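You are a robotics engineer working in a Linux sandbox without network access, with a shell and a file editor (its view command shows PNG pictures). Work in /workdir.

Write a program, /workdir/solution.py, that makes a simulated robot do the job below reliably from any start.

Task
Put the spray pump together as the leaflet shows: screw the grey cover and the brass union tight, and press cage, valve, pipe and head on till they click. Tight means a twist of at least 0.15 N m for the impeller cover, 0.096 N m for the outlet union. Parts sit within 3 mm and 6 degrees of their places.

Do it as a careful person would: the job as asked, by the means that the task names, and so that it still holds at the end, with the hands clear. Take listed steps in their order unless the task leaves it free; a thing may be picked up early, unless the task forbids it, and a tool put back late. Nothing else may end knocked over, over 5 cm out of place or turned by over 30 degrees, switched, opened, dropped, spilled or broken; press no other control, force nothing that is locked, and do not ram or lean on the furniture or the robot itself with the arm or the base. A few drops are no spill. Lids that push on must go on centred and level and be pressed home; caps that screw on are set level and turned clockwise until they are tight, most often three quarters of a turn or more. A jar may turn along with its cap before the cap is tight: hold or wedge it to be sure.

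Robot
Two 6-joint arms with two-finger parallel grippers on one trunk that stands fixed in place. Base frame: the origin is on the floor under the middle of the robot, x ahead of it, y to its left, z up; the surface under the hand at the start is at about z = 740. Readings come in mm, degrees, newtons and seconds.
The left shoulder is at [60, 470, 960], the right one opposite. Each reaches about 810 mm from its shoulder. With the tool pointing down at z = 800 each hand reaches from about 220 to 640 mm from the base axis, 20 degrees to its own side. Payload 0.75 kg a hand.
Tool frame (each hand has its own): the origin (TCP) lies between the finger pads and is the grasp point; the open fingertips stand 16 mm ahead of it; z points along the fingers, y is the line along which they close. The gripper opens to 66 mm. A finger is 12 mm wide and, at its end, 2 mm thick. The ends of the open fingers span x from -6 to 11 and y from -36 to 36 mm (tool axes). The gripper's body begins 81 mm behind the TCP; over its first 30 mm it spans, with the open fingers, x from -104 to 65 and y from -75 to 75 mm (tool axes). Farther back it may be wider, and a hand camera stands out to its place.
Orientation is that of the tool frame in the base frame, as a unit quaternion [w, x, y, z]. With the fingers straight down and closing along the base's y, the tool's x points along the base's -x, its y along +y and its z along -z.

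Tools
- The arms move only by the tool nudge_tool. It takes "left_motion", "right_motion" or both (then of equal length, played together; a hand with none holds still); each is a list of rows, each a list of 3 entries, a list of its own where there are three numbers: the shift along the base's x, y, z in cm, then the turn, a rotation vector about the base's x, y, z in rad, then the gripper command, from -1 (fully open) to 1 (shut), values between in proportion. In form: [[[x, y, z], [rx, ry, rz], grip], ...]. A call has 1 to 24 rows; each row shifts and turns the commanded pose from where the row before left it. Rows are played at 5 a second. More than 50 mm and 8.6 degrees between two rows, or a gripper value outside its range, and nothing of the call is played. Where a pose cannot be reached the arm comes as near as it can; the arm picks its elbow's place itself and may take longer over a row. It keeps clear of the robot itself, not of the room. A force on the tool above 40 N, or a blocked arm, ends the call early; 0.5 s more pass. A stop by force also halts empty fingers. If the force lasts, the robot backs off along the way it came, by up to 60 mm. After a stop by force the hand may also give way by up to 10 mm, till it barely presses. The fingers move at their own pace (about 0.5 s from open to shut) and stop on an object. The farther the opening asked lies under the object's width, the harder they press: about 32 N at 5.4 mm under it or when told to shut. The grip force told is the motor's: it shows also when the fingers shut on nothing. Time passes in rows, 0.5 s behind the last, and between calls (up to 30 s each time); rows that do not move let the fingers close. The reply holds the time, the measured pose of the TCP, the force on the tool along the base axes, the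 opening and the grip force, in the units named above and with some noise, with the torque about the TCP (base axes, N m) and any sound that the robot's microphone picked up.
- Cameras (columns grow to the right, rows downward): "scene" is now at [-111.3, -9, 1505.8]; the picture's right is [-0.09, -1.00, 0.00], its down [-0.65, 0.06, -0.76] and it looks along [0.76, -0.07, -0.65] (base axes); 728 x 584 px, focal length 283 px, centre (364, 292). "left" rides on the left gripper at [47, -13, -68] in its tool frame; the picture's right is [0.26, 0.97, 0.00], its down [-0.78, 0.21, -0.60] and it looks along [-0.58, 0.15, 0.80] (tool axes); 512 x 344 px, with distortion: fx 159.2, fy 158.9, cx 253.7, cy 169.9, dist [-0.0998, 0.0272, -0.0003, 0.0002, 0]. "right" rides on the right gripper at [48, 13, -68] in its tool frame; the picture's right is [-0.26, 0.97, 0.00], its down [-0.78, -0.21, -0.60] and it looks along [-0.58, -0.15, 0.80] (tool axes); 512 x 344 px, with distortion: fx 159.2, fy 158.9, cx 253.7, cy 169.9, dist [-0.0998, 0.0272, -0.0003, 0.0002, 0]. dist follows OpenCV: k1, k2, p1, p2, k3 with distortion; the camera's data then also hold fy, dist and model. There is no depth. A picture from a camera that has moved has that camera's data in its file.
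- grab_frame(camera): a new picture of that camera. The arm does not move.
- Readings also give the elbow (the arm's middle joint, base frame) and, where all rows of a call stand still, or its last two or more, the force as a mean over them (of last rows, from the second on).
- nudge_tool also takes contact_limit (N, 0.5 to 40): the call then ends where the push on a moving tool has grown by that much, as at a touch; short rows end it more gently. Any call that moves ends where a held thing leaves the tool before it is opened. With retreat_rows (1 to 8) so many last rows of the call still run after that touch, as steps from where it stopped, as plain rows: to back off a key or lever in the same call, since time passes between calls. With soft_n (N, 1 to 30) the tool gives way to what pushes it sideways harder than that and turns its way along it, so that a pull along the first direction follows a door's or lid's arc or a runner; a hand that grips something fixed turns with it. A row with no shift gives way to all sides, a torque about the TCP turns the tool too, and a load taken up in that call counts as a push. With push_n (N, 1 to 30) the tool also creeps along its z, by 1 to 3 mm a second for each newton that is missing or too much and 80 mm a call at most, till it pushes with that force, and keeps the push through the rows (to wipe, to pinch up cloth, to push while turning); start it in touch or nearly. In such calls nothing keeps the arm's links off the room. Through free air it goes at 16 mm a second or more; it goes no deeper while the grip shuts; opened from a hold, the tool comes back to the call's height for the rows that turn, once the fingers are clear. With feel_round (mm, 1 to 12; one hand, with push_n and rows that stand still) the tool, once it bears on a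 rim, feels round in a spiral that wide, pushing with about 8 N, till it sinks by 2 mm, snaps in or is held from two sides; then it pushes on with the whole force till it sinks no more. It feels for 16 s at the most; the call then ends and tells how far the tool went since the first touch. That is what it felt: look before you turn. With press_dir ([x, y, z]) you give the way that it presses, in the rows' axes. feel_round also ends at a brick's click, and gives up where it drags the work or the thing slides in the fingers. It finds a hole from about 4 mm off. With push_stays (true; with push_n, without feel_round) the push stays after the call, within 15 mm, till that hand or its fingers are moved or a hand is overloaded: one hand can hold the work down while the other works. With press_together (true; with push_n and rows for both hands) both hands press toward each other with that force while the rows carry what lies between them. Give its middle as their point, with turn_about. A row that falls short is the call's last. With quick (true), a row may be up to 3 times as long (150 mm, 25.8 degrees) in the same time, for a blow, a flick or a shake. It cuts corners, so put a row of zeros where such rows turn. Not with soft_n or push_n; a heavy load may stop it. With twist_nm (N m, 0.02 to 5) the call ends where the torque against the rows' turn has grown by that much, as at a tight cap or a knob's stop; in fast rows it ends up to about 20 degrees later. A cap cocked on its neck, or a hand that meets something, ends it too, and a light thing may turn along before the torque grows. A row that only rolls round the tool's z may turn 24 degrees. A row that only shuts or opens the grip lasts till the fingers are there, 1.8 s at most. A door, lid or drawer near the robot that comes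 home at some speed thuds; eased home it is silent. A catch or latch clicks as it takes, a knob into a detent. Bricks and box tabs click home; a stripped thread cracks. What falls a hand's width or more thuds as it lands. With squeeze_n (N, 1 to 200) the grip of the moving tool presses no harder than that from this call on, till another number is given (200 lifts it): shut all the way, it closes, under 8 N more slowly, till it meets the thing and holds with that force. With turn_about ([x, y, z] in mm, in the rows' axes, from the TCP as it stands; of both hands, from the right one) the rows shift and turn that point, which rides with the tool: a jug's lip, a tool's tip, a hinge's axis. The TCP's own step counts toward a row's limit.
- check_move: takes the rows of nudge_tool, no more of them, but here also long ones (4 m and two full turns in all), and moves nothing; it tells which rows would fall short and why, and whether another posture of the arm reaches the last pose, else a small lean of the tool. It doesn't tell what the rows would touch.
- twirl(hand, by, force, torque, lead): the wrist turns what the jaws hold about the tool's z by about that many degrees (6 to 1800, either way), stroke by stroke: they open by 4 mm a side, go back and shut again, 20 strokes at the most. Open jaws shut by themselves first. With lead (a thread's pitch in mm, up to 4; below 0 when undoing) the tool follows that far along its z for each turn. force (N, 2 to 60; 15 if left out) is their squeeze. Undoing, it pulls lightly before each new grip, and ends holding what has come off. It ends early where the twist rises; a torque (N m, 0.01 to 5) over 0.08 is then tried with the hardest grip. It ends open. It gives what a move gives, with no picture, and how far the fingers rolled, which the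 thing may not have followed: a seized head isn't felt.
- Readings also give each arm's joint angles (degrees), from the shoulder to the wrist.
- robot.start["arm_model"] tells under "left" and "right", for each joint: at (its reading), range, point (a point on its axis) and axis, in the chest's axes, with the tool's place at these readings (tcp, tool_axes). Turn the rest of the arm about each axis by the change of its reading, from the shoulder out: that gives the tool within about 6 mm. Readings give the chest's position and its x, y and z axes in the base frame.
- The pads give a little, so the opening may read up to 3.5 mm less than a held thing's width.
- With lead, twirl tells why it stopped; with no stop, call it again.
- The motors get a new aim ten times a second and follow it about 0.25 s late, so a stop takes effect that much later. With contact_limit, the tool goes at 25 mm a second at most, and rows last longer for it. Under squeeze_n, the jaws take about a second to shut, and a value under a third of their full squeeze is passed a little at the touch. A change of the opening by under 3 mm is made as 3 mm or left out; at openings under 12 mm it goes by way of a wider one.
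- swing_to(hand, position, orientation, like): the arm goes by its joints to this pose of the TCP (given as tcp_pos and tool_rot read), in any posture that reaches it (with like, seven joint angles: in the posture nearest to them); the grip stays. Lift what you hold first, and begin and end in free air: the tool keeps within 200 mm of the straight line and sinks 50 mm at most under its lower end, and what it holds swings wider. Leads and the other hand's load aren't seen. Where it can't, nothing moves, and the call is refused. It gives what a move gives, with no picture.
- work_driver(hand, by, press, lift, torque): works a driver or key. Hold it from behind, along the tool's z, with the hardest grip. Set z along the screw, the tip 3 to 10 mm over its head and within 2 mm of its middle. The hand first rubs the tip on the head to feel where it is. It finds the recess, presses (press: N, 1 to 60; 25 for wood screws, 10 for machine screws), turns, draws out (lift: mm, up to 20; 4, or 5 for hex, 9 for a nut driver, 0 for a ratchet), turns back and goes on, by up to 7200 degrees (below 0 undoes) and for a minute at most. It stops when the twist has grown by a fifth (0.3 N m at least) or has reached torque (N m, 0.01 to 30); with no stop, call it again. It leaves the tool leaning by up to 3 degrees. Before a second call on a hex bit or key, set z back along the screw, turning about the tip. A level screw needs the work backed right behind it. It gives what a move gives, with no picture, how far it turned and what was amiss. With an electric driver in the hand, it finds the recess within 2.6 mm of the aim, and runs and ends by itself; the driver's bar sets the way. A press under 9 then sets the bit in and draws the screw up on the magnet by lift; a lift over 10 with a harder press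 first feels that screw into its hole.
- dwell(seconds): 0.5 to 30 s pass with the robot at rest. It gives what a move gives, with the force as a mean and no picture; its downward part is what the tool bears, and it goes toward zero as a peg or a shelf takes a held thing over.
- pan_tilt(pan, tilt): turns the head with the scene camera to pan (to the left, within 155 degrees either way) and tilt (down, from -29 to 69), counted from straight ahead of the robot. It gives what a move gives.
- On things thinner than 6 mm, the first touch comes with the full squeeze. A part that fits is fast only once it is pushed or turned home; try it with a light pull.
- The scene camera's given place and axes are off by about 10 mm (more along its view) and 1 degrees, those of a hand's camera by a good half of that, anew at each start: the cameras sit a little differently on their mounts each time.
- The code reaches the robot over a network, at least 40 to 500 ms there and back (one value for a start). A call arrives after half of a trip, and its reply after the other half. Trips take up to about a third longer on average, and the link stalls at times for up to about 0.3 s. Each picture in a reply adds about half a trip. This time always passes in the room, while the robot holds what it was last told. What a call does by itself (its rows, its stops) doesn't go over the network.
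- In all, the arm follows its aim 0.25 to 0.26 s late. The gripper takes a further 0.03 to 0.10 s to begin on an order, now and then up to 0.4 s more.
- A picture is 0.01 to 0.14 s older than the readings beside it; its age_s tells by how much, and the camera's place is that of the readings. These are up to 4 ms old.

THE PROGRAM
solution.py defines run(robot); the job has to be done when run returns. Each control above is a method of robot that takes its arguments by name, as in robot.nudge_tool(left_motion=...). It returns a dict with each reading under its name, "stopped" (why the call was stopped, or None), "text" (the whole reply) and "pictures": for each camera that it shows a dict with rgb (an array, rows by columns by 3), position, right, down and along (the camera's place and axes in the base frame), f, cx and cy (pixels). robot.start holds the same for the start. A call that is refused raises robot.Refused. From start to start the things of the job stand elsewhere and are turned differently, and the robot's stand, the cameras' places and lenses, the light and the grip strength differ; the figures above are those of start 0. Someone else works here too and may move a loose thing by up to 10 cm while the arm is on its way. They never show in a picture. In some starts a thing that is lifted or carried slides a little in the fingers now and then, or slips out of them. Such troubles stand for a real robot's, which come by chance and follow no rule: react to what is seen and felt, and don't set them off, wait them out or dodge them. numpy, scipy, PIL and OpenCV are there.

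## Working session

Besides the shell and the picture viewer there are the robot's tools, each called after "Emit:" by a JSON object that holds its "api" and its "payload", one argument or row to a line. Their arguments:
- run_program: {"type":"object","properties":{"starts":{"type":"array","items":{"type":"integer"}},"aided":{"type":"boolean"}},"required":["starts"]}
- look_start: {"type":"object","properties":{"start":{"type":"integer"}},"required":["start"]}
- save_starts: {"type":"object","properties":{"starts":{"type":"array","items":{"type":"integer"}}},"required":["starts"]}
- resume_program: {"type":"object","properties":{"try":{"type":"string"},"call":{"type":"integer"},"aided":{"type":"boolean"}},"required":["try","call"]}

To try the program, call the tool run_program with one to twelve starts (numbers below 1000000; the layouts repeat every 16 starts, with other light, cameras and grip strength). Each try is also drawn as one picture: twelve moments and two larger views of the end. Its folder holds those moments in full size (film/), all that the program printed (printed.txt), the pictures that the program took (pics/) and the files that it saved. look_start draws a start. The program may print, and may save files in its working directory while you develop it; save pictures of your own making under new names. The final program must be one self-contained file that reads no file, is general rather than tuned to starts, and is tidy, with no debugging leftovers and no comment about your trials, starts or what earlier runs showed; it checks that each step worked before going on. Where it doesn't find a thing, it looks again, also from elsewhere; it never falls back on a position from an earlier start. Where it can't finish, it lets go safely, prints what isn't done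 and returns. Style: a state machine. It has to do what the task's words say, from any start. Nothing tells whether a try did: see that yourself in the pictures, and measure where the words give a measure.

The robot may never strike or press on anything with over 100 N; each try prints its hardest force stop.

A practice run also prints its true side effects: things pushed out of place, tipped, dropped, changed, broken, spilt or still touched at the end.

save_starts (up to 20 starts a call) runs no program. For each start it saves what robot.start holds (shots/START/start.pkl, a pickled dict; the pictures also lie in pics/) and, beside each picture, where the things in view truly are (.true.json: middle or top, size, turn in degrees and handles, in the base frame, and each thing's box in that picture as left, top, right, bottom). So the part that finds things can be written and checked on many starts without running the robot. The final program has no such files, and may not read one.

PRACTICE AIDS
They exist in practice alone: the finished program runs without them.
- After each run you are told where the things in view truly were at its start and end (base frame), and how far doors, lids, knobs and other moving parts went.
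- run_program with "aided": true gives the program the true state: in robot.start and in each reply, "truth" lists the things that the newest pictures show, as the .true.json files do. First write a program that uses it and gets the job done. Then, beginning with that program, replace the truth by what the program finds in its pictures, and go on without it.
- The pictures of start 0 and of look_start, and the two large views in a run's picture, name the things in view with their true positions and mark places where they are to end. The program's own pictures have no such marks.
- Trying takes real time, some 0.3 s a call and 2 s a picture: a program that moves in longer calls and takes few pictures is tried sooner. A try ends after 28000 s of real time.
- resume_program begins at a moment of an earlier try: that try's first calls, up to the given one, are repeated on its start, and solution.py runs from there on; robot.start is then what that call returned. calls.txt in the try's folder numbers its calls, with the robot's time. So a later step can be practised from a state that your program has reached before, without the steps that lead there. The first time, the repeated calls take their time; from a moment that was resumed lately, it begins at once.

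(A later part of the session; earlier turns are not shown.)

```bash
cd /workdir; cat src/g_skills.py
```

```text
# ------------------------------------------------------------------ skills

class Hands:
    """Moves that are steered by what the hand cameras see and the joints feel."""

    def __init__(self, robot):
        self.world = World(robot)
        self.plan = Planner(self.world)
        self.body, self.busy, self.last_seen = self.world.body, set(self.world.arms), []

    # getting about

    def move(self, arm, path):
        """Follows a path. It goes on after a stop for a load that only slid in the fingers."""
        for _ in range(3):
            stopped = arm.follow(path)
            if not stopped:
                return
            if "left the tool" not in stopped or arm.gap < 2:
                break
            path = path[min(np.argmin([norm(q - arm.q) for q in path]) + 1, len(path) - 1):]
            path = arm.joint_path(path[0]) + path[1:]
        raise Trouble(f"the {arm.side} arm was stopped ({stopped})")

    def travel(self, arm, T):
        """Takes an arm to a pose, once the other is out of its way."""
        for other in self.busy - {arm}:
            self.park(other)
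        self.busy.add(arm)
        self.move(arm, self.plan.way(arm, T))

    def park(self, arm):
        arm.opening = FULL_GAP
        self.move(arm, self.plan.way(arm, pose(tool_axes(arm.sign * 15), [400, -arm.sign * 400, 950])))
        self.busy.discard(arm)

    def withdraw(self, arm, by=40, back=1.0):
        """Draws the hand up and back; where no straight way is within reach, the shoulder lifts it."""
        try:
            path = arm.line_path(shifted(arm.pose, by * unit(1.5 * UP - back * arm.pose[:3, 2])), step=6)
        except Trouble:
            path = arm.joint_path(np.clip(arm.q - [0, by / 8, 0, 0, 0, 0], JOINT_LOW, JOINT_HIGH), step=8)
        self.move(arm, path)

    def steer(self, arm, goal, within, *parts, tries=3):
        """Looks and corrects until the tool is at the pose that goal() gives."""
        floor = -math.inf

        def aim():
            return shifted(goal(), max(0, floor - goal()[2, 3]) * UP)

        def is_there(factor):
            return norm((arm.pose[:3, 3] - aim()[:3, 3]) * [1, 1, 0.3]) < within * factor

        for _ in range(tries):
            self.look(arm, *parts)
            if is_there(1):
                break
            for _ in range(4):
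                if arm.push > 6:
                    arm.press(0, apply(arm.pose, PAD))
                    floor = arm.pose[2, 3] + 1
                if arm.inch(aim()) or is_there(0.8):
                    break

    def approach(self, arm, T, step=5.0, within=1.3):
        """Closes in on a pose in short steps that keep to the line. Returns whether a touch ended it."""
        back = unit(arm.pose[:3, 3] - T[:3, 3])
        back, stalls = UP if back[2] > 0.9 or norm(arm.pose[:3, 3] - T[:3, 3]) < 8 else back, 0

        def left():
            return (arm.pose[:3, 3] - T[:3, 3]) @ back

        for _ in range(40):
            before = left()
            if before < 1:
                break
            stride = min(step, max(2, before / 2))
            stopped = arm.inch(shifted(T, back * (before - stride)), upright=1.5)
            stalls = stalls + 1 if before - left() < 0.3 * stride else 0
            if stopped or arm.push > 9 or (stalls > 1 and arm.push > 4):
                return True
            for _ in range(2):
                on_line = shifted(T, back * left())
                if norm(arm.pose[:3, 3] - on_line[:3, 3]) > within:
                    arm.inch(on_line)
        return False

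    # looking

    def look(self, arm, *first, hunt=False):
        """Takes a picture and returns the parts that it shows where they are believed to be."""
        picture, eye = self.world.snap(arm), arm.camera[:3, 3]
        near = [part for part in self.world.known() if part not in first and norm(part.middle - eye) < 330]
        near.sort(key=lambda part: norm(part.middle - eye))
        self.last_seen = seen = []
        for part in [*first, *near]:
            doubted = part in first and not part.rides
            if part.found and (self.world.see(arm, picture, part, doubted)
                               or doubted and self.world.refind(arm, picture, part, *self.mishaps(arm, part))):
                seen.append(part)
        if hunt:
            self.world.hunt(arm, picture, seen)
        return seen

    def mishaps(self, arm, part):
        """Poses that a part may have got into unnoticed, and the spreads in mm and degrees about each."""
        if part is self.body and part.holder is None:
            neck = pose(p=[NECK, 0, 0])
            return [part.pose @ neck @ pose(rot_z(turn)) @ inverse(neck) for turn in range(-60, 41, 10)], [7, 7, 1], 5
        if part.holder is arm:
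            pad = arm.pose @ pose(p=PAD)
            return [pad @ pose(rot_y(swing)) @ inverse(pad) @ part.pose for swing in (0, -15, 15, -32, 32, -50, 50)], 3.5, 7
        if part.holder is self.body:
            seat = SEATS[part.name]
            upright = [pose(p=[seat.x, 0, height]) for height in {seat.home, seat.stop, seat.entry}]
            tips = [pose(rot_y(18), [0, 0, seat.entry - 2])] + [pose(rot_y(20), [10, 0, seat.entry - 4])] * (part.name == "seal")
            askew = [pose(rot_z(heading), [seat.x, 0, 0]) @ T for heading in range(0, 360, 45) for T in tips]
            return [self.body.pose @ T for T in upright + askew * (not part.fastened)], 2.5, 6
        return [part.pose], 5, 6

    def scan(self, point, distance, count, **wishes):
        """Brings the camera that suits best to views of a point, one after the other, and yields its arm."""
        choices = [(arm, self.plan.views(arm, point, distance, count, **wishes)) for arm in self.world.arms]
        choices = [(np.mean([view.cost for view in views]) + norm(point - arm.shoulder) / 100 - 2 * (arm in self.busy), arm, views)
                   for arm, views in choices if views]
        for _, arm, views in cheapest(choices)[:1]:
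            for view in views:
                arm.opening = FULL_GAP
                self.travel(arm, view.tool)
                yield arm

    def find(self, part, point, distance, count):
        """Looks about a point until a missing part is found."""
        for arm in self.scan(point, distance, count):
            self.look(arm, hunt=True)
            if part.found:
                break
        return part.found

    def confirm(self, part):
        """Whether a part is to be seen about where it is believed to be."""
        return any(part in self.look(arm, part) for arm in self.scan(part.middle, 200, 2))

    def tell_ends(self, part):
        """Looks at the union from the side, where its short threaded end differs from the other."""
        odds = 0.0
        for arm in self.scan(part.middle, 135, 3, across=part.axis):
            odds += self.world.weigh_ends(arm, part)
            if odds < -0.1:
                self.world.turn_round(part)
                odds = -odds
            if odds > 0.3:
                break

    def inspect(self, part):
        """Looks from the side at a part that was left on the body. Returns whether it was seen there."""
        sightings = 0
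        for arm in self.scan(part.point(part.height * 0.7), 150, 3, slope=20 if part.name == "impeller" else 50):
            sightings += part in self.look(arm, self.body, part)
            if sightings == 2:
                break
        return sightings > 0

    # taking and letting go

    def take(self, part, hold):
        """Closes the fingers on a part. The tool's pose follows the part's estimate on the way."""
        arm, grip, axis = hold.arm, hold.grip, part.axis
        offset = hold.tool[:3, 3] - part.point(grip.height, grip.x)

        def goal(back=0.0):
            turn = turn_onto(axis, part.axis)
            T = pose(turn @ hold.tool[:3, :3], part.point(grip.height, grip.x) + turn @ offset)
            return shifted(T, back * unit(UP - T[:3, 2]))

        arm.opening = wide_open(grip)
        self.travel(arm, goal(45))
        if part not in self.look(arm, part):
            self.move(arm, arm.line_path(goal(36), step=8))
            if part not in self.look(arm, part):
                raise Trouble("it is no longer where it was")
        self.move(arm, arm.line_path(goal(22), step=8))
        self.steer(arm, lambda: goal(22), 2.0, part, tries=2)
        short = 10 if grip.wall else 0
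        if self.approach(arm, goal(short)) and norm(arm.pose[:3, 3] - goal(short)[:3, 3]) > 9:
            raise Trouble("something is in the fingers' way")
        self.steer(arm, lambda: goal(short), 1.3, part, tries=2)
        if grip.wall and part.tilt > 9:
            self.approach(arm, shifted(goal(), -2 * UP), step=3)
        elif grip.wall:
            self.approach(arm, shifted(goal(), -5 * UP), step=3)
            self.bear_down(arm, 9, apply(arm.pose, PAD))
        elif arm.push > 6:
            arm.press(2, apply(arm.pose, PAD))
        arm.open_to(grip.opening, rows=4)
        if arm.gap > grip.width + 4 and part is not self.body:
            arm.open_to(wide_open(grip), rows=3)
            raise Trouble("the fingers close on something wider")
        self.world.loosen(part, [2, 2, 0.7], 4)
        self.world.hand_over(part, arm)
        if grip.wall:
            part.local = about_pad(turn_onto(part.local[:3, 2], unit(part.local[:3, 2] * [1, 0, 1]))) @ part.local
        self.world.assume(part, np.array([grip.x, 0, grip.height]), np.eye(3)[1], grip_point(arm, grip)[1], 1 if grip.wall else 0.5)
        self.world.assume(part, None, np.eye(3)[1], 0, 1 / part.height)
        for other in self.world.known():
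            if other.holder is None:
                self.world.loosen(other, [0.7, 0.7, 0], 0.5)
        if grip.wall:
            self.world.loosen(part, 1, 4)
        else:
            self.look(arm, part)

    def check_hold(self, arm, grip, *others):
        """Makes sure that the part is still in the hand, and sees how it sits there."""
        part = self.world.held(arm)
        if arm.gap < max(1.5, 0.8 * grip.width - 4):
            raise Trouble("it is not in the hand")
        self.world.loosen(part, 0.7, 2)
        seen = self.look(arm, part, *others)
        is_felt = not grip.opening and arm.gap < grip.width + 3
        is_seen = part in seen and norm(apply(part.local, [grip.x, 0, grip.height]) - grip_point(arm, grip)) < 13
        if not (is_felt or is_seen):
            raise Trouble("it is not to be seen in the hand")
        return seen

    def let_go(self, arm, holder=None):
        part = self.world.held(arm)
        self.world.hand_over(part, holder)
        arm.open_to(arm.gap + RELEASE + 1, rows=3)
        self.world.loosen(part, [2, 2, 3], 4)
        self.withdraw(arm)

    def set_down(self, arm, grip):
        """Sets the held part down on the table, where and how it suits best."""
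        part = self.world.held(arm)
        T = self.plan.laying(arm, part, grip.width)

        def goal(above):
            return shifted(T, (TABLE + above - apply(T @ part.local, part.rims)[:, 2].min()) * UP)

        self.travel(arm, goal(45))
        self.check_hold(arm, grip)
        self.move(arm, arm.line_path(goal(10), step=6))
        self.approach(arm, goal(-1), step=3, within=4)
        self.let_go(arm)

    # fitting

    def station(self, part):
        """The point of a part's seat at the height of the body's foot, in line with the part that leads it."""
        seat = SEATS[part.name]
        point = self.body.point(0, seat.x)
        if seat.on != "body":
            leader = self.world.parts[seat.on]
            point[:2] = leader.point(leader.height)[:2]
        return point

    def standing(self, part):
        """How far a part's foot is off its seat's axis, and how high it is."""
        foot = part.pose[:3, 3] - self.station(part)
        return norm(foot[:2]), foot[2]

    def insert(self, arm, grip):
        """Lowers the held part into its seat, as far as it goes by itself."""
        part = self.world.held(arm)
        seat = SEATS[part.name]
        T = self.plan.seating(arm, part, part.local, grip).tool
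        if T is None:
            raise Trouble("it sits badly in the hand")
        last = (T @ part.local)[2, 3] - self.station(part)[2]
        marks = [self.body] + [self.world.parts[seat.on]] * (seat.on != "body")
        top = max(seat.entry, self.body.height, marks[-1].point(marks[-1].height)[2] - TABLE)
        outward = unit(T[:3, 1] * [1, 1, 0]) * arm.sign * bool(grip.wall)
        overhang = -apply(inverse(part.local), [PAD[0], 0, TIPS])[2]
        axis = unit(UP + np.clip((overhang + 5) / 45, 0.09, 0.2) * outward)

        def goal(height, aside=np.zeros(3)):
            R = turn_onto(T[:3, :3] @ part.local[:3, 2], axis) @ T[:3, :3]
            return pose(R, self.station(part) + aside + height * UP - R @ part.local[:3, 3])

        self.travel(arm, self.plan.peep(arm, goal(top + 28), self.station(part) + top * UP))
        if self.body not in self.check_hold(arm, grip, *marks):
            raise Trouble("the body is not to be seen")
        self.move(arm, arm.line_path(goal(top + 20), step=10))
        self.move(arm, arm.line_path(goal(top + 9), step=6))
        self.steer(arm, lambda: goal(top + 7), 1.5, part, *marks, tries=2)
        inside = seat.entry - 6.5 if grip.wall else max(seat.stop - 1, seat.entry - 4.5)
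        for count, aside in enumerate([np.zeros(3)] * 2 + [1.3 * rot_z(heading)[:, 0] for heading in (0, 180, 90, 270)]):
            above = seat.entry + (4 if grip.wall else 2.5), aside + 1.3 * outward
            self.approach(arm, goal(*above), step=4)
            self.steer(arm, lambda: goal(*above), 0.7, part, *marks)
            if grip.wall:
                # The seal's far side dips behind the neck first; drawing the seal back then centres it.
                self.approach(arm, goal(seat.entry - 1.5, above[1]), step=2, within=0.8)
                arm.inch(goal(seat.entry - 2, aside - 1.5 * outward))
            touched = self.approach(arm, goal(inside, aside - 0.5 * outward), step=2, within=2 if grip.wall else 0.8)
            self.world.loosen(self.body, [0.5, 0.5, 0], 0.5)
            self.check_hold(arm, grip, *marks)
            off, height = self.standing(part)
            height -= (1.5 + grip.wall * math.sin(math.radians(part.tilt))) * bool(grip.wall)
            is_low = height < seat.entry - 2 or (seat.stop > seat.entry - 4 and height < seat.entry + 1)
            if is_low and off < (1.6 if count == 0 and touched and seat.x == OUTLET else 2.5) and part.tilt < 12 + angle_between(axis, UP):
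                break
            if touched:
                arm.press(0, part.middle)
            self.move(arm, arm.line_path(goal(seat.entry + 8), step=4))
        else:
            raise Trouble("it does not go in")
        if grip.wall:
            arm.press(0, apply(arm.pose, PAD))
        elif not touched:
            self.approach(arm, goal(max(last, seat.stop - 1)), step=4, within=2)

    def bear_down(self, arm, force, point):
        for _ in range(3):
            if arm.push < force - 3:
                arm.press(force, point)

    def press(self, arm, point, forces, travel):
        """Presses harder and harder at a point that rides with the tool, until something clicks or gives too far."""
        own, start = apply(inverse(arm.pose), point), point
        for force in forces:
            if arm.clicked or start[2] - point[2] > travel + 4 or norm((start - point)[:2]) > 7:
                break
            stopped = arm.press(force, point)
            point = apply(arm.pose, own)
            if stopped:
                break
        arm.press(0, point)

    def reach_down(self, arm, part, height, opening, roll=None):
        """Brings the open fingertips straight down to a height on a part that stands on the body; gives that goal."""
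        R = self.plan.from_above(arm, part, part.point(height), opening)
        if roll is not None:
            R = R @ rot_z(roll - arm.solve(pose(R, part.point(height) + TIPS * UP))[5])

        def goal(above=0.0):
            return pose(R, part.point(height) + (TIPS + above) * UP)

        clear = part.height - height
        arm.opening = opening
        self.travel(arm, goal(clear + 30))
        self.look(arm, self.body, part)
        self.move(arm, arm.line_path(goal(clear + 8), step=6))
        self.steer(arm, lambda: goal(clear + 6), 1.0, self.body, part)
        self.approach(arm, goal(), step=4)
        return goal

    def nearest_arm(self, point):
        return min(self.world.arms, key=lambda arm: norm(point - arm.shoulder))

    def push_down(self, part, forces):
        """Presses a part down with the fingertips on its shoulder. Returns whether it clicked."""
        seat, arm = SEATS[part.name], self.nearest_arm(part.middle)
        arm.clicked = False
        self.reach_down(arm, part, seat.shoulder.height - 1, seat.shoulder.opening)
        self.press(arm, arm.pose[:3, 3] - TIPS * UP, forces, self.standing(part)[1] - seat.home + 2)
        self.world.loosen(part, [1, 1, 4], 3)
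        self.withdraw(arm)
        return arm.clicked

    def screw(self, part, limit):
        """Turns a part in strokes: clockwise until it is tight, or back for a limit below 0. Returns the turn and the twist."""
        thread, seat, arm = THREADS[part.name], SEATS[part.name], self.nearest_arm(part.middle)
        opening, wound = min(thread.width * 1.2 + 4, FULL_GAP), -math.copysign(160, limit)
        goal = self.reach_down(arm, part, thread.height, opening, roll=wound)
        turned = twist = 0.0
        for _ in range(12):
            arm.roll(wound - arm.q[5])
            self.steer(arm, goal, 1.0, self.body, part)
            arm.open_to(0)
            if abs(arm.gap - thread.width) > 4:
                arm.open_to(opening)
                raise Trouble("the fingers do not close on it")
            start = arm.q[5]
            for _ in range(3):
                self.bear_down(arm, thread.push, part.middle)
                if limit < 0:
                    arm.roll(np.clip(limit - turned - arm.q[5] + start, -100, 0), 8)
                elif arm.roll(100, 5, twist_nm=0.16) or arm.read("moment")[2] > 0.22:
                    twist = self.tighten(arm, part, thread.twist)
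                    break
            stroke = arm.q[5] - start
            turned += stroke
            arm.press(0, part.middle)
            arm.open_to(opening)
            height = np.clip(part.local[2, 3] - stroke / thread.turn * (seat.stop - seat.home), seat.home, seat.stop)
            part.local = shifted(part.local, (height - part.local[2, 3]) * UP)
            self.world.loosen(part, [0.3, 0.3, 1], 1)
            self.world.loosen(self.body, [2, 2, 0], 2.5)
            if twist >= thread.twist or abs(turned) > abs(limit) - 20:
                break
        self.withdraw(arm)
        return turned, twist

    def tighten(self, arm, part, wanted):
        """Turns on slowly while the body is pressed to the table, and returns the twist that was reached."""
        self.bear_down(arm, 20, part.middle)
        twists = [0.0]
        while min(twists[-2:]) < wanted and max(twists) < wanted + 0.08 and len(twists) < 14 and arm.q_read[5] < 168:
            arm.roll(0.7 + (twists[-1] < wanted) * (2 * (wanted - twists[-1]) + 0.2 * len(twists)), 2)
            twists.append(arm.read("moment")[2])
        return max(twists)
```

```bash
cd /workdir; cat src/h_job.py
```

```text
# ------------------------------------------------------------------ the job

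SURVEY = [(560, -280), (560, -80), (560, 100), (560, 270)]
OUTSKIRTS = [(x, y) for x in (250, 440, 650) for y in (-450, -270, -90, 90, 270, 420)]
FIRM_PUSHES = (6, 10, 14, 18, 22, 26, 30, 34, 37)
MOST_ROUNDS, MOST_BODY_MOVES, MOST_SECONDS = 24, 9, 8000


class Job:
    """The state machine. Each state is a method that returns the next state, or None at the end."""

    def __init__(self, robot):
        self.robot, self.hands = robot, Hands(robot)
        self.world, self.plan, self.body = self.hands.world, self.hands.plan, self.hands.body
        self.steps = [self.body] + [self.world.parts[name] for name in SEATS]
        self.part, self.hold, self.failed_holds = self.body, None, []
        self.rounds = self.pushes = self.turned = self.body_moves = 0

    def run(self):
        state = self.prepare
        while state is not None:
            try:
                state = state()
            except (Trouble, self.robot.Refused, ValueError, cv2.error) as trouble:
                print(f"{self.part.name}: {trouble}")
                self.rounds += 1
                state = None if state == self.finish else self.finish if self.rounds > MOST_ROUNDS + 3 else self.recover
        left = [part.name for part in self.steps[1:] if not part.done]
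        print("Not done: " + ", ".join(left) if left else "The pump is put together.")

    def prepare(self):
        """Parks the arms and finds how their cameras sit."""
        for arm in self.world.arms:
            arm.relax()
            self.hands.park(arm)
            sightings = 0
            for opening in (66, 42, 54, 30):
                if sightings < 2:
                    arm.open_to(opening, rows=3)
                    sightings += self.world.see_fingers(arm)
        return self.survey

    def survey(self):
        """Looks over the table for all the parts."""
        for x, y in SURVEY:
            for arm in self.hands.scan(np.array([x, y, BOARD]), 235, 2):
                self.hands.look(arm, hunt=True)
        return self.next_step

    def next_step(self):
        self.part = next((part for part in self.steps if not part.done), None)
        if self.part is None:
            self.part = self.body
            return self.finish
        self.failed_holds, self.rounds, self.pushes, self.turned = [], 0, 0, 0
        return self.locate if self.part is self.body else self.check_base

    def locate(self):
        """Finds the part afresh: where it was left or last seen, where it was glimpsed, and then all over the table."""
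        part = self.part
        self.rounds += 1
        if self.rounds > MOST_ROUNDS or self.world.arms[0].readings["time"] > MOST_SECONDS:
            return self.finish
        if part.holder is self.body:
            self.expect_at_seat(part)
            if self.hands.inspect(part):
                return self.assess
            self.world.forget(part)
            raise Trouble("it is not to be seen at its seat")
        if self.search(part):
            if part.name == "union":
                self.hands.tell_ends(part)
            return self.assess
        if part is self.body or part.local is None or self.hands.standing(part)[0] > 40:
            return self.finish
        self.expect_at_seat(part)
        return self.accept if part.fastened else self.locate

    def search(self, part):
        """Follows each lead to a part with close views. Wide views give new leads, the nearest places first."""
        last = np.array([*SURVEY[1], BOARD]) if part.local is None else part.middle
        leads, followed = [] if part.local is None else [last], []
        for count, place in enumerate([last[:2], *sorted(SURVEY + OUTSKIRTS, key=lambda place: norm(last[:2] - place)), None]):
            for lead in leads:
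                if part.found or all(norm(lead - other) > 30 for other in followed):
                    followed.append(lead)
                    self.world.forget(part)
                    if self.hands.find(part, np.minimum(lead, [9e9, 9e9, TABLE + 30]), 230 if part is self.body else 165, 3):
                        return True
            for other in self.world.known() if count == 1 else ():
                if other.holder is None and other is not self.body:
                    self.world.forget(other)
            if place is not None:
                self.hands.find(part, np.array([*place, BOARD]), 235, 2)
            guesses = sorted(part.guesses, key=lambda guess: -guess.merit)[:2]
            leads = [part.middle] if part.found else [apply(guess.pose, UP * part.height / 2) for guess in guesses]
        return False

    def body_needs_moving(self):
        """Whether the body stands badly for the arms, while it can be taken without harm to what is on it."""
        parts = self.world.parts
        astray = norm(self.body.point(0, NECK) - BENCH) > 35 or abs(wrap(heading_of(self.body.pose[:3, 0]) - BENCH_HEADING)) > 32
        unsettled = any(part.holder is self.body and not part.done for part in parts.values())
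        return astray and not unsettled and not parts["pipe"].done and self.body_moves < MOST_BODY_MOVES

    def assess(self):
        """Decides from the part's place what it still needs."""
        part = self.part
        if part is self.body:
            return self.fetch if self.body_needs_moving() else self.accept
        seat = SEATS[part.name]
        off, height = self.hands.standing(part)
        if off > (9 if part.fastened else 4.5) or part.tilt > 14 or not seat.home - 6 < height < seat.entry + 2:
            part.fastened = False
            return self.fetch
        if part.holder is None:
            self.world.hand_over(part, self.body)
        leeway = 6 if part.fastened or self.pushes else 4.5 if seat.on == "body" else 2.5
        if (part.fastened or seat.fixing is None) and height < seat.home + leeway:
            return self.accept
        if seat.fixing == "screw":
            return self.screw
        return self.push if self.pushes < 2 else self.fetch

    def accept(self):
        part = self.part
        part.done = True
        if part is not self.body:
            seat = SEATS[part.name]
            spread = doubt([0.5, 0.5, 0.7], 1.0 if seat.fixing == "click" else 0.4)
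            self.world.put(part, self.body.pose @ pose(p=[seat.x, 0, seat.home]), spread, self.body)
        return self.next_step

    def fetch(self):
        """Takes the part and lifts it clear."""
        part, self.pushes, self.turned = self.part, 0, 0
        self.body_moves += part is self.body
        self.world.hand_over(part, None)
        self.hold = hold = self.plan.choose(part, self.failed_holds)
        self.failed_holds.append(hold.tool[:3, :3])
        self.hands.take(part, hold)
        self.hands.withdraw(hold.arm, 55 if part is self.body else 40, back=0)
        self.hands.check_hold(hold.arm, hold.grip)
        self.failed_holds.pop()
        return self.insert if hold.direct else self.set_down

    def set_down(self):
        self.hands.set_down(self.hold.arm, self.hold.grip)
        return self.locate

    def insert(self):
        """Brings the part into its seat. One that clicks is pressed home before it is let go."""
        part, arm, seat = self.part, self.hold.arm, SEATS[self.part.name]
        arm.clicked = False
        self.hands.insert(arm, self.hold.grip)
        if seat.fixing:
            self.hands.press(arm, part.middle, FIRM_PUSHES if seat.fixing == "click" else (6,), seat.stop - seat.home + 3)
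            self.world.loosen(self.body, [1.5, 1.5, 0], 1.5)
        part.fastened = seat.fixing == "click" and arm.clicked
        self.hands.let_go(arm, self.body)
        return self.locate

    def expect_at_seat(self, part):
        seat = SEATS[part.name]
        height = seat.home if part.fastened else seat.stop
        self.world.put(part, pose(p=self.hands.station(part) + height * UP), doubt([1, 1, 2.5], 3), self.body)

    def screw(self):
        """Screws the part down. It is tight if the twist comes at the thread's end; sooner, it is cocked."""
        part, thread = self.part, THREADS[self.part.name]
        turned, twist = self.hands.screw(part, max(300, thread.turn + 600 - self.turned))
        self.turned += turned
        print(f"{part.name}: turned by {self.turned:.0f} degrees to a twist of {twist:.2f} N m")
        part.fastened = twist >= thread.twist and self.turned > thread.turn / 2
        if part.name == "union" and twist < thread.twist / 2:
            print("union: its thread does not take, so it is the wrong way round")
            self.world.turn_round(part)
            return self.fetch
        return self.locate if part.fastened else self.unscrew

    def unscrew(self):
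        self.hands.screw(self.part, -min(self.turned, THREADS[self.part.name].turn) - 120)
        return self.fetch

    def push(self):
        """Presses on a part that stands too high or has not clicked."""
        clicks = SEATS[self.part.name].fixing == "click"
        self.pushes += 1
        if self.hands.push_down(self.part, FIRM_PUSHES + (44,) * (self.pushes - 1) if clicks else (4, 7)) and clicks:
            self.part.fastened = True
        return self.locate

    def recover(self):
        """Frees the hands after trouble: a part that is still held is set down."""
        part = self.part
        for arm in self.world.arms:
            is_shut = part.holder is arm or arm.opening == 0
            if part.holder is arm:
                self.failed_holds.append(self.hold.tool[:3, :3])
                try:
                    self.hands.withdraw(arm, 35, back=0)
                    self.hands.check_hold(arm, self.hold.grip)
                    self.hands.set_down(arm, self.hold.grip)
                except Trouble:
                    self.world.forget(part)
                    if part is not self.body and self.hands.standing(part)[0] < 40:
                        self.expect_at_seat(part)
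            if arm in self.hands.busy and arm.pose[2, 3] < TABLE + 200:
                if is_shut:
                    arm.open_to(max(arm.opening, arm.gap + RELEASE))
                self.hands.withdraw(arm)
        self.hands.last_seen = []
        return self.locate if part is self.body else self.check_base

    def check_base(self):
        """Makes sure of the body's place and, after trouble, that the part on which the next one goes is still there."""
        if not (self.body in self.hands.last_seen or self.hands.confirm(self.body) or self.search(self.body)):
            return self.finish
        leader = self.world.parts[SEATS[self.part.name].on]
        self.body.done = not self.body_needs_moving()
        if self.rounds and leader.name in ("valve", "pipe") and not self.hands.inspect(leader):
            leader.done = False
        return self.locate if leader.done and self.body.done else self.next_step

    def finish(self):
        for arm in self.world.arms:
            if self.world.held(arm) is not None:
                self.hands.let_go(arm)
            self.hands.park(arm)


def run(robot):
    Job(robot).run()
```

```bash
cd /workdir; cat src/e_world.py src/e_x_find.py
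```

```text
# ------------------------------------------------------------------ what is where

def adjoint(T):
    """Takes a twist from the frame T to the frame that T is given in."""
    R = T[:3, :3]
    return np.block([[R, np.cross(T[:3, 3], R.T).T], [np.zeros((3, 3)), R]])


def doubt(shift, turn, axes=np.eye(3), about=(0, 0, 0)):
    """The covariance of a twist, from spreads in mm and degrees along and about axes through a point."""
    to_own = adjoint(pose(axes, about))
    return to_own @ np.diag(np.r_[np.broadcast_to(shift, 3), np.radians(np.broadcast_to(turn, 3))] ** 2) @ to_own.T


class Part:
    """A part of the pump. Its place is kept relative to its holder: an arm, the pump's body or the room (None)."""

    def __init__(self, name, slot):
        self.name, self.slot, self.solids = name, slot, SHAPES[name]
        self.height = max(solid.high for solid in self.solids)
        self.rims = np.concatenate([solid.rims.reshape(-1, 3) for solid in self.solids])
        self.tint, self.shade, self.rests = LOOKS[name]
        self.holder, self.local = None, None
        self.found, self.guesses, self.dead_ends = False, [], []
        self.fastened = self.done = False

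    @property
    def rides(self):
        """Whether the part has become one with the body."""
        return self.done and self.holder is not None

    @property
    def pose(self):
        return self.local if self.holder is None else self.holder.pose @ self.local

    @property
    def axis(self):
        return self.pose[:3, 2]

    def point(self, height, x=0.0):
        return apply(self.pose, [x, 0, height])

    @property
    def middle(self):
        return self.point(self.height / 2)

    @property
    def tilt(self):
        return angle_between(self.axis, UP)

    def distance(self, points, T):
        """How far points lie from the part when it is at pose T."""
        own = apply(inverse(T), points)
        return min(solid.distance(own).min() for solid in self.solids)

    def doubt(self, shift, turn, T):
        """The spread of the part at pose T along the room's axes and about its middle. The body stays level."""
        if self.name == "body":
            turn = np.minimum(turn, [0.5, 0.5, 180])
        return doubt(shift, turn, T[:3, :3].T, UP * self.height / 2)


class World:
    """A Kalman filter over the arms' joint errors, the cameras' mounts and the places of the parts."""

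    STEADY_ERROR = np.array([0.7, 0.7, 0.7, 1.5, 1.3, 3.0])
    PASSING_ERROR = np.array([0.07, 0.07, 0.09, 0.15, 0.15, 0.15])

    def __init__(self, robot):
        self.robot, readings = robot, dict(robot.start)
        self.arms = [Arm(robot, side, readings) for side in ("left", "right")]
        slots = (slice(k, k + 6) for k in itertools.count(0, 6))
        self.slots = {arm: (next(slots), next(slots), next(slots)) for arm in self.arms}
        self.parts = {name: Part(name, next(slots)) for name in SHAPES}
        self.body, self.size = self.parts["body"], next(slots).start
        self.cov = np.zeros((self.size, self.size))
        self.passing = {arm: np.zeros(6) for arm in self.arms}
        self.last_look = {arm: arm.q for arm in self.arms}
        for steady, passing, mount in self.slots.values():
            self.cov[steady, steady] = np.diag(self.STEADY_ERROR ** 2)
            self.cov[passing, passing] = np.diag(self.PASSING_ERROR ** 2)
            self.cov[mount, mount] = doubt([4, 4, 10], 0.45)

    def known(self):
        """The parts that have a place, be it only the one where they were last."""
        return [part for part in self.parts.values() if part.local is not None]

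    def missing(self):
        return [part for part in self.parts.values() if not part.found]

    def held(self, arm):
        return next((part for part in self.known() if part.holder is arm), None)

    # the filter

    def sensitivity(self, thing):
        """How the twist of a tool or a part, in its own frame, follows the filter's state."""
        J = np.zeros((6, self.size))
        if isinstance(thing, Arm):
            steady, passing, _ = self.slots[thing]
            per_degree = thing.jacobian(thing.q) * np.repeat([1000, 1], 3)[:, None] * math.radians(1)
            J[:, steady] = J[:, passing] = adjoint(pose(thing.pose[:3, :3].T)) @ per_degree
        elif thing is not None:
            J = adjoint(inverse(thing.local)) @ self.sensitivity(thing.holder)
            J[:, thing.slot] += np.eye(6)
        return J

    def as_seen(self, arm, thing):
        """A tool's or a part's pose in the camera's frame, and how its twist there follows the filter's state."""
        camera = adjoint(inverse(arm.mount)) @ self.sensitivity(arm)
        camera[:, self.slots[arm][2]] += np.eye(6)
        M = inverse(arm.camera) @ thing.pose
        return M, self.sensitivity(thing) - adjoint(inverse(M)) @ camera

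    def correct(self, J, information, pull):
        gain = self.cov @ J.T @ np.linalg.inv(np.eye(len(J)) + information @ J @ self.cov @ J.T)
        change = gain @ pull
        self.cov -= gain @ information @ J @ self.cov
        self.cov = (self.cov + self.cov.T) / 2
        for arm, (steady, passing, mount) in self.slots.items():
            arm.offset = arm.offset + change[steady] + change[passing]
            self.passing[arm] += change[passing]
            arm.mount = arm.mount @ from_twist(change[mount])
        for part in self.known():
            part.local = part.local @ from_twist(change[part.slot])

    def assume(self, part, point, direction, value, spread):
        """Takes in that a point of a part (or, for None, its axis) has about this value along a direction of its holder."""
        own = direction @ part.local[:3, :3]
        J = np.zeros((1, self.size))
        J[0, part.slot] = np.r_[0, 0, 0, np.cross(UP, own)] if point is None else np.r_[own, np.cross(point, own)]
        now = direction @ (part.local[:3, 2] if point is None else apply(part.local, point))
        self.correct(J, np.eye(1) / spread ** 2, np.array([value - now]) / spread ** 2)

    def put(self, part, T, spread, holder=None):
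        """Starts a part's estimate afresh."""
        part.holder, part.local = holder, T if holder is None else inverse(holder.pose) @ T
        part.found, part.guesses = True, []
        self.cov[part.slot] = self.cov[:, part.slot] = 0
        self.cov[part.slot, part.slot] = spread

    def loosen(self, part, shift, turn):
        """Allows that a part has moved by about so much along and about the room's axes."""
        self.cov[part.slot, part.slot] += part.doubt(shift, turn, part.pose)

    def hand_over(self, part, holder):
        local = part.pose if holder is None else inverse(holder.pose) @ part.pose
        F = np.eye(self.size)
        F[part.slot] = self.sensitivity(part) - adjoint(inverse(local)) @ self.sensitivity(holder)
        self.cov = F @ self.cov @ F.T
        part.holder, part.local = holder, local

    def forget(self, part):
        if part.holder is not None:
            self.hand_over(part, None)
        part.found, part.guesses = False, []

    def rest(self, part):
        """Takes in that a loose part rests on the table or a board, and that it stands or lies level if it nearly does."""
        is_body = part is self.body
        if part.tilt < 8:
            for direction in np.eye(3)[:2]:
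                self.assume(part, None, direction, 0, math.radians(0.2 if is_body else 2))
        elif abs(part.tilt - 90) < 8 and 90 in part.rests:
            self.assume(part, None, UP, 0, math.radians(4))
        lowest = np.zeros(3) if part.tilt < 8 else part.rims[(part.rims @ part.local[2, :3]).argmin()]
        floor, spread = (TABLE, 0.3) if is_body else (BOSS, 10) if part.name == "seal" else (TABLE + 5, 5)
        if is_body or apply(part.local, lowest)[2] < DECK - 15:
            self.assume(part, lowest, UP, floor, spread)

    # pictures

    def snap(self, arm, blank=True):
        """Takes a picture. The passing part of the joints' errors fades with the way that the arm has come."""
        reply = self.robot.grab_frame(camera=arm.side)
        shot = reply["pictures"][arm.side]
        picture = Picture(shot)
        axes = Rotation.from_matrix(np.c_[shot["right"], shot["down"], shot["along"]]).as_matrix()
        arm.note(pose(axes, shot["position"]) @ inverse(arm.told_mount))
        arm.listen(reply)
        passing, kept = self.slots[arm][1], 0.9 * math.exp(-norm(arm.q - self.last_look[arm]) / 25)
        self.cov[passing] *= kept
        self.cov[:, passing] *= kept
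        self.cov[passing, passing] += np.diag(self.PASSING_ERROR ** 2) * (1 - kept ** 2)
        arm.offset = arm.offset - (1 - kept) * self.passing[arm]
        self.passing[arm] *= kept
        self.last_look[arm] = arm.q
        if blank:
            picture.blank([apply(inverse(arm.mount), hull) for side in (-1, 1) for hull in Finger(side, arm.gap).hulls])
            picture.balance(arm.camera)
        return picture

    def see_fingers(self, arm):
        """Finds how the camera sits on its mount from where the fingers show."""
        picture = self.snap(arm, blank=False)
        M, J = self.as_seen(arm, arm)
        fit = picture.fit([Finger(side, arm.gap) for side in (-1, 1)], M, J @ self.cov @ J.T)
        if fit.agreement > 0.7:
            self.correct(J, 0.3 * fit.information, 0.3 * fit.pull)
        return fit.agreement > 0.7

    def screens(self, arm, part):
        """The parts that may hide the given one, posed in the camera's frame."""
        to_camera = inverse(arm.camera)
        return [(other.solids, to_camera @ other.pose) for other in self.known() if other.found and other is not part]

    def rating(self, picture, part, fit):
        """How well a fit shows the part: above 0.65 if its edges agree, or half agree and its colour is there."""
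        if fit.size < 12 or fit.agreement < 0.33:
            return 0.0
        return fit.agreement + max(0.1, 0.5 * picture.likeness(picture.stain(part.tint), part.solids, fit.pose)[0])

    def see(self, arm, picture, part, doubted=False):
        """Improves the estimates with a part's outline, if the picture shows it where it is believed to be.

        A doubted part is taken to have shifted if it fits clearly better a little way off.
        """
        M, J = self.as_seen(arm, part)
        spread, screens = J @ self.cov @ J.T, self.screens(arm, part)
        fit = picture.fit(part.solids, M, spread, screens)
        if doubted and fit.agreement < 0.8:
            slip = part.doubt([3, 3, 0.3] if part is self.body and part.holder is None else 2.5, 6, part.pose)
            wider = picture.fit(part.solids, M, spread + slip, screens)
            if wider.agreement > max(0.62, fit.agreement + 0.16) and wider.size > max(20, 0.8 * fit.size):
                self.cov[part.slot, part.slot] += slip
                fit = wider
        good = fit.surprise < 5 and self.rating(picture, part, fit) > 0.65
        if good:
            self.correct(J, fit.information, fit.pull)
        return good

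    def adopt(self, arm, picture, part, T, holder=None):
        """Starts a part's estimate from a pose at which a picture shows it."""
        self.put(part, T, part.doubt(20 if holder is None else 3, 6, T), holder)
        M, J = self.as_seen(arm, part)
        fit = picture.fit(part.solids, M, part.doubt(2, 3, T), self.screens(arm, part), np.zeros(6))
        self.correct(J, fit.information, fit.pull)
        if holder is None:
            self.rest(part)

    def refind(self, arm, picture, part, poses, shift, turn):
        """Tries poses for a part that is not quite where it was believed, and keeps the best if it fits."""
        to_camera, screens = inverse(arm.camera), self.screens(arm, part)
        fits = [picture.fit(part.solids, to_camera @ T, part.doubt(shift, turn, T), screens) for T in poses]
        best = max(fits, key=lambda fit: self.rating(picture, part, fit) - 0.02 * fit.surprise)
        good = self.rating(picture, part, best) > 0.8
        if good:
            self.adopt(arm, picture, part, arm.camera @ best.pose, part.holder)
        return good

    def weigh_ends(self, arm, part):
        """Takes a picture and tells how much better the union fits as it is believed to lie than the other way round."""
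        picture, M = self.snap(arm), inverse(arm.camera) @ part.pose
        fits = [picture.fit(part.solids, N, part.doubt(3.5, 7, arm.camera @ N), self.screens(arm, part)) for N in (M, M @ END_FOR_END)]
        self.see(arm, picture, part, doubted=True)
        return self.rating(picture, part, fits[0]) - self.rating(picture, part, fits[1])

    def turn_round(self, part):
        self.put(part, part.pose @ END_FOR_END, part.doubt(5, 6, part.pose @ END_FOR_END), part.holder)

    def is_possible(self, part, T):
        """Whether a part may be at a pose: within an arm's reach, which the leaflet's pictures are not, and not ruled out."""
        middle = apply(T, UP * part.height / 2)
        return (min(norm((middle - arm.shoulder)[:2]) for arm in self.arms) < REACH
                and sum(norm(middle - place) < 25 for place in part.dead_ends) < 3)

    def hunt(self, arm, picture, seen):
        """Looks for the missing parts. A guess counts once a second picture bears it out."""
        borne_out, seen = [], list(seen)
        for part in self.missing():
            for first in part.guesses:
                second = judge(picture, arm.camera, part, first.pose, 5, 4, self.body)
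                if min(first.merit, second.merit) > 0.8 and first.merit + second.merit > 2.1:
                    borne_out.append((first.merit + second.merit, part, inverse(arm.camera) @ second.pose))
        for _, part, M in sorted(borne_out, key=lambda entry: -entry[0]):
            T = arm.camera @ M
            core = apply(T, part.rims).mean(0, keepdims=True)
            rivals = [other for other in seen if other is not self.body or part.tint == other.tint]
            if not part.found and all(norm(other.middle - core) > 14 and other.distance(core, other.pose) > 2 for other in rivals):
                self.adopt(arm, picture, part, T)
                seen.append(part)
        for part in self.missing():
            fresh = spot(picture, arm.camera, part, self.body, seen)
            part.guesses = [guess for guess in fresh if guess.merit > 0.8 and self.is_possible(part, guess.pose)][:8] + part.guesses[:4]


# ------------------------------------------------------------------ finding loose parts

Guess = namedtuple("Guess", "merit pose")
DISC = np.array([spot for spot in itertools.product(np.linspace(-1, 1, 27), repeat=2) if norm(spot) < 1])


def attitudes(part):
    """The ways in which a loose part may be turned."""
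    if part.name == "body":
        return [rot_z(yaw) for yaw in range(0, 360, 12)]
    tilts = (0, 20, 45, 90) if "ring" in part.name or part.name == "seal" else (0, 20, 40, 60, 75, 90, 110, 130, 155, 180)
    return [rot_z(heading) @ rot_y(tilt) for tilt in tilts
            for heading in np.linspace(0, 360, max(1, round(18 * math.sin(math.radians(tilt)))), endpoint=False)]


def oddness(part, R):
    """A handicap for a tilt at which the part needs something to lean on, and a smaller one for not being upright."""
    tilt = angle_between(R[:, 2], UP)
    return min(0.25, min(abs(tilt - rest) for rest in part.rests) / 160) + 0.1 * (abs(tilt - part.rests[0]) > 40)


def wrong_end(picture, part, M):
    """From 0 to 1, how much the cage's end that faces the camera belies its pose: only the closed end is plain."""
    for height, sign in ((0, -1), (31, 1)) if part.name == "cage" else ():
        pixels = picture.pixels(apply(M, np.c_[23 * DISC, np.full(len(DISC), height)]))
        free = sample(picture.free, pixels) > 0.99
        if sign * unit(inverse(M)[:3, 3] - height * UP)[2] > 0.3 and free.sum() > 100:
            (x, y), light = DISC[free].T, sample(picture.light, pixels)[free]
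            shading = np.c_[np.ones(len(x)), x, y, x * x, x * y, y * y]
            darkest = np.percentile(shading @ np.linalg.lstsq(shading, light, rcond=None)[0] - light, 97)
            return np.clip(0.5 + sign * (darkest - 0.3) / 0.08, 0, 1)
    return 0.0


def is_over(body, point):
    return body.found and norm((point - body.middle)[:2]) < 70


def judge(picture, camera, part, T, shift, turn, body):
    """Fits a part, guessed at T, to a picture and rates the result by its edges, its colour and how it rests."""
    if part.name != "body" and angle_between(T[:3, 2], UP) < 5:
        turn = 2
    fit = picture.fit(part.solids, inverse(camera) @ T, part.doubt([shift, shift, max(shift, 4)], turn, T))
    if fit.size < 12:
        return Guess(0.0, T)
    inside, around, shade = picture.likeness(picture.stain(part.tint), part.solids, fit.pose)
    T = camera @ fit.pose
    lowest = apply(T, part.rims)[:, 2].min()
    afloat = max(0, TABLE - 3 - lowest, lowest - 3 - (BOSS if part.name == "seal" else BOARD))
    if is_over(body, T[:3, 3]):
        afloat = min(afloat, max(0, abs(lowest - DECK - 3) - 10))
    merit = fit.agreement + inside - around - max(0, abs(shade - part.shade) - 0.45) - oddness(part, T[:3, :3]) - afloat / 25
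    return Guess(merit - 0.4 * wrong_end(picture, part, fit.pose), T)


def spot(picture, camera, part, body, taken):
    """Guesses at where a picture shows a loose part, the best first. The taken parts are accounted for already."""
    stain = picture.stain(part.tint) * picture.free
    eye, to_camera, half, guesses = camera[:3, 3], inverse(camera), UP * part.height / 2, []
    for other in (other for other in taken if other.tint == part.tint):
        mask, corner = picture.silhouette(other.solids, to_camera @ other.pose)
        stain[window(grown(mask, 2), -corner, stain.shape) > 0] = 0
    blobs = cv2.morphologyEx(((stain > 0.5) & picture.table).astype(np.uint8), cv2.MORPH_OPEN, np.ones((2, 2), np.uint8))
    floors = {"body": [TABLE], "seal": [TABLE + 4, BOSS]}.get(part.name, [TABLE + 5])

    def resting(R, floor, pixel):
        ray = camera[:3, :3] @ picture.rays(pixel)[0]
        height = floor - ((part.rims - half) @ R[2]).min()
        return pose(R, eye + ray * (height - eye[2]) / min(ray[2], -0.05) - R @ half)

    for *corner, width, height, area in cv2.connectedComponentsWithStats(grown(blobs, 1))[2][1:]:
        box = np.array([width, height])
        pixel = corner + box / 2
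        M = to_camera @ resting(np.eye(3), BOARD, pixel)
        if area < 50 or M[2, 3] < 50 or not 0.2 < area / max(picture.silhouette(part.solids, M)[0].sum(), 1) < 6:
            continue
        rough, chosen = [], []
        decks = [DECK] * (part.tint != body.tint and is_over(body, resting(np.eye(3), DECK, pixel)[:3, 3]))
        for R, floor in itertools.product(attitudes(part), floors + decks):
            cover, shift = picture.slide(stain, part.solids, to_camera @ resting(R, floor, pixel), box)
            rough.append(Guess(cover - oddness(part, R) / 2, resting(R, floor, pixel + shift)))
        upright = rough[:len(floors)] if part.rests[0] == 0 else []
        for merit, T in upright + sorted(rough, key=lambda guess: -guess.merit):
            if merit > 0.2 and len(chosen) < 8 and all(differ(part, T, U) for U in chosen):
                chosen.append(T)
        guesses += [judge(picture, camera, part, T, 2.5, 9, body) for T in chosen]
    if part.name == "cage" and guesses:
        best = max(guesses, key=lambda guess: guess.merit).pose
        guesses.append(judge(picture, camera, part, best @ pose(rot_y(180), 2 * half), 2.5, 9, body))
    return sorted(guesses, key=lambda guess: -guess.merit)


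def differ(part, T, U):
    """Whether two poses of a part are not the same but for a small turn."""
    axis, half = 0 if part.name == "body" else 2, UP * part.height / 2
    return angle_between(T[:3, axis], U[:3, axis]) > 17 or norm(apply(T, half) - apply(U, half)) > 12
```

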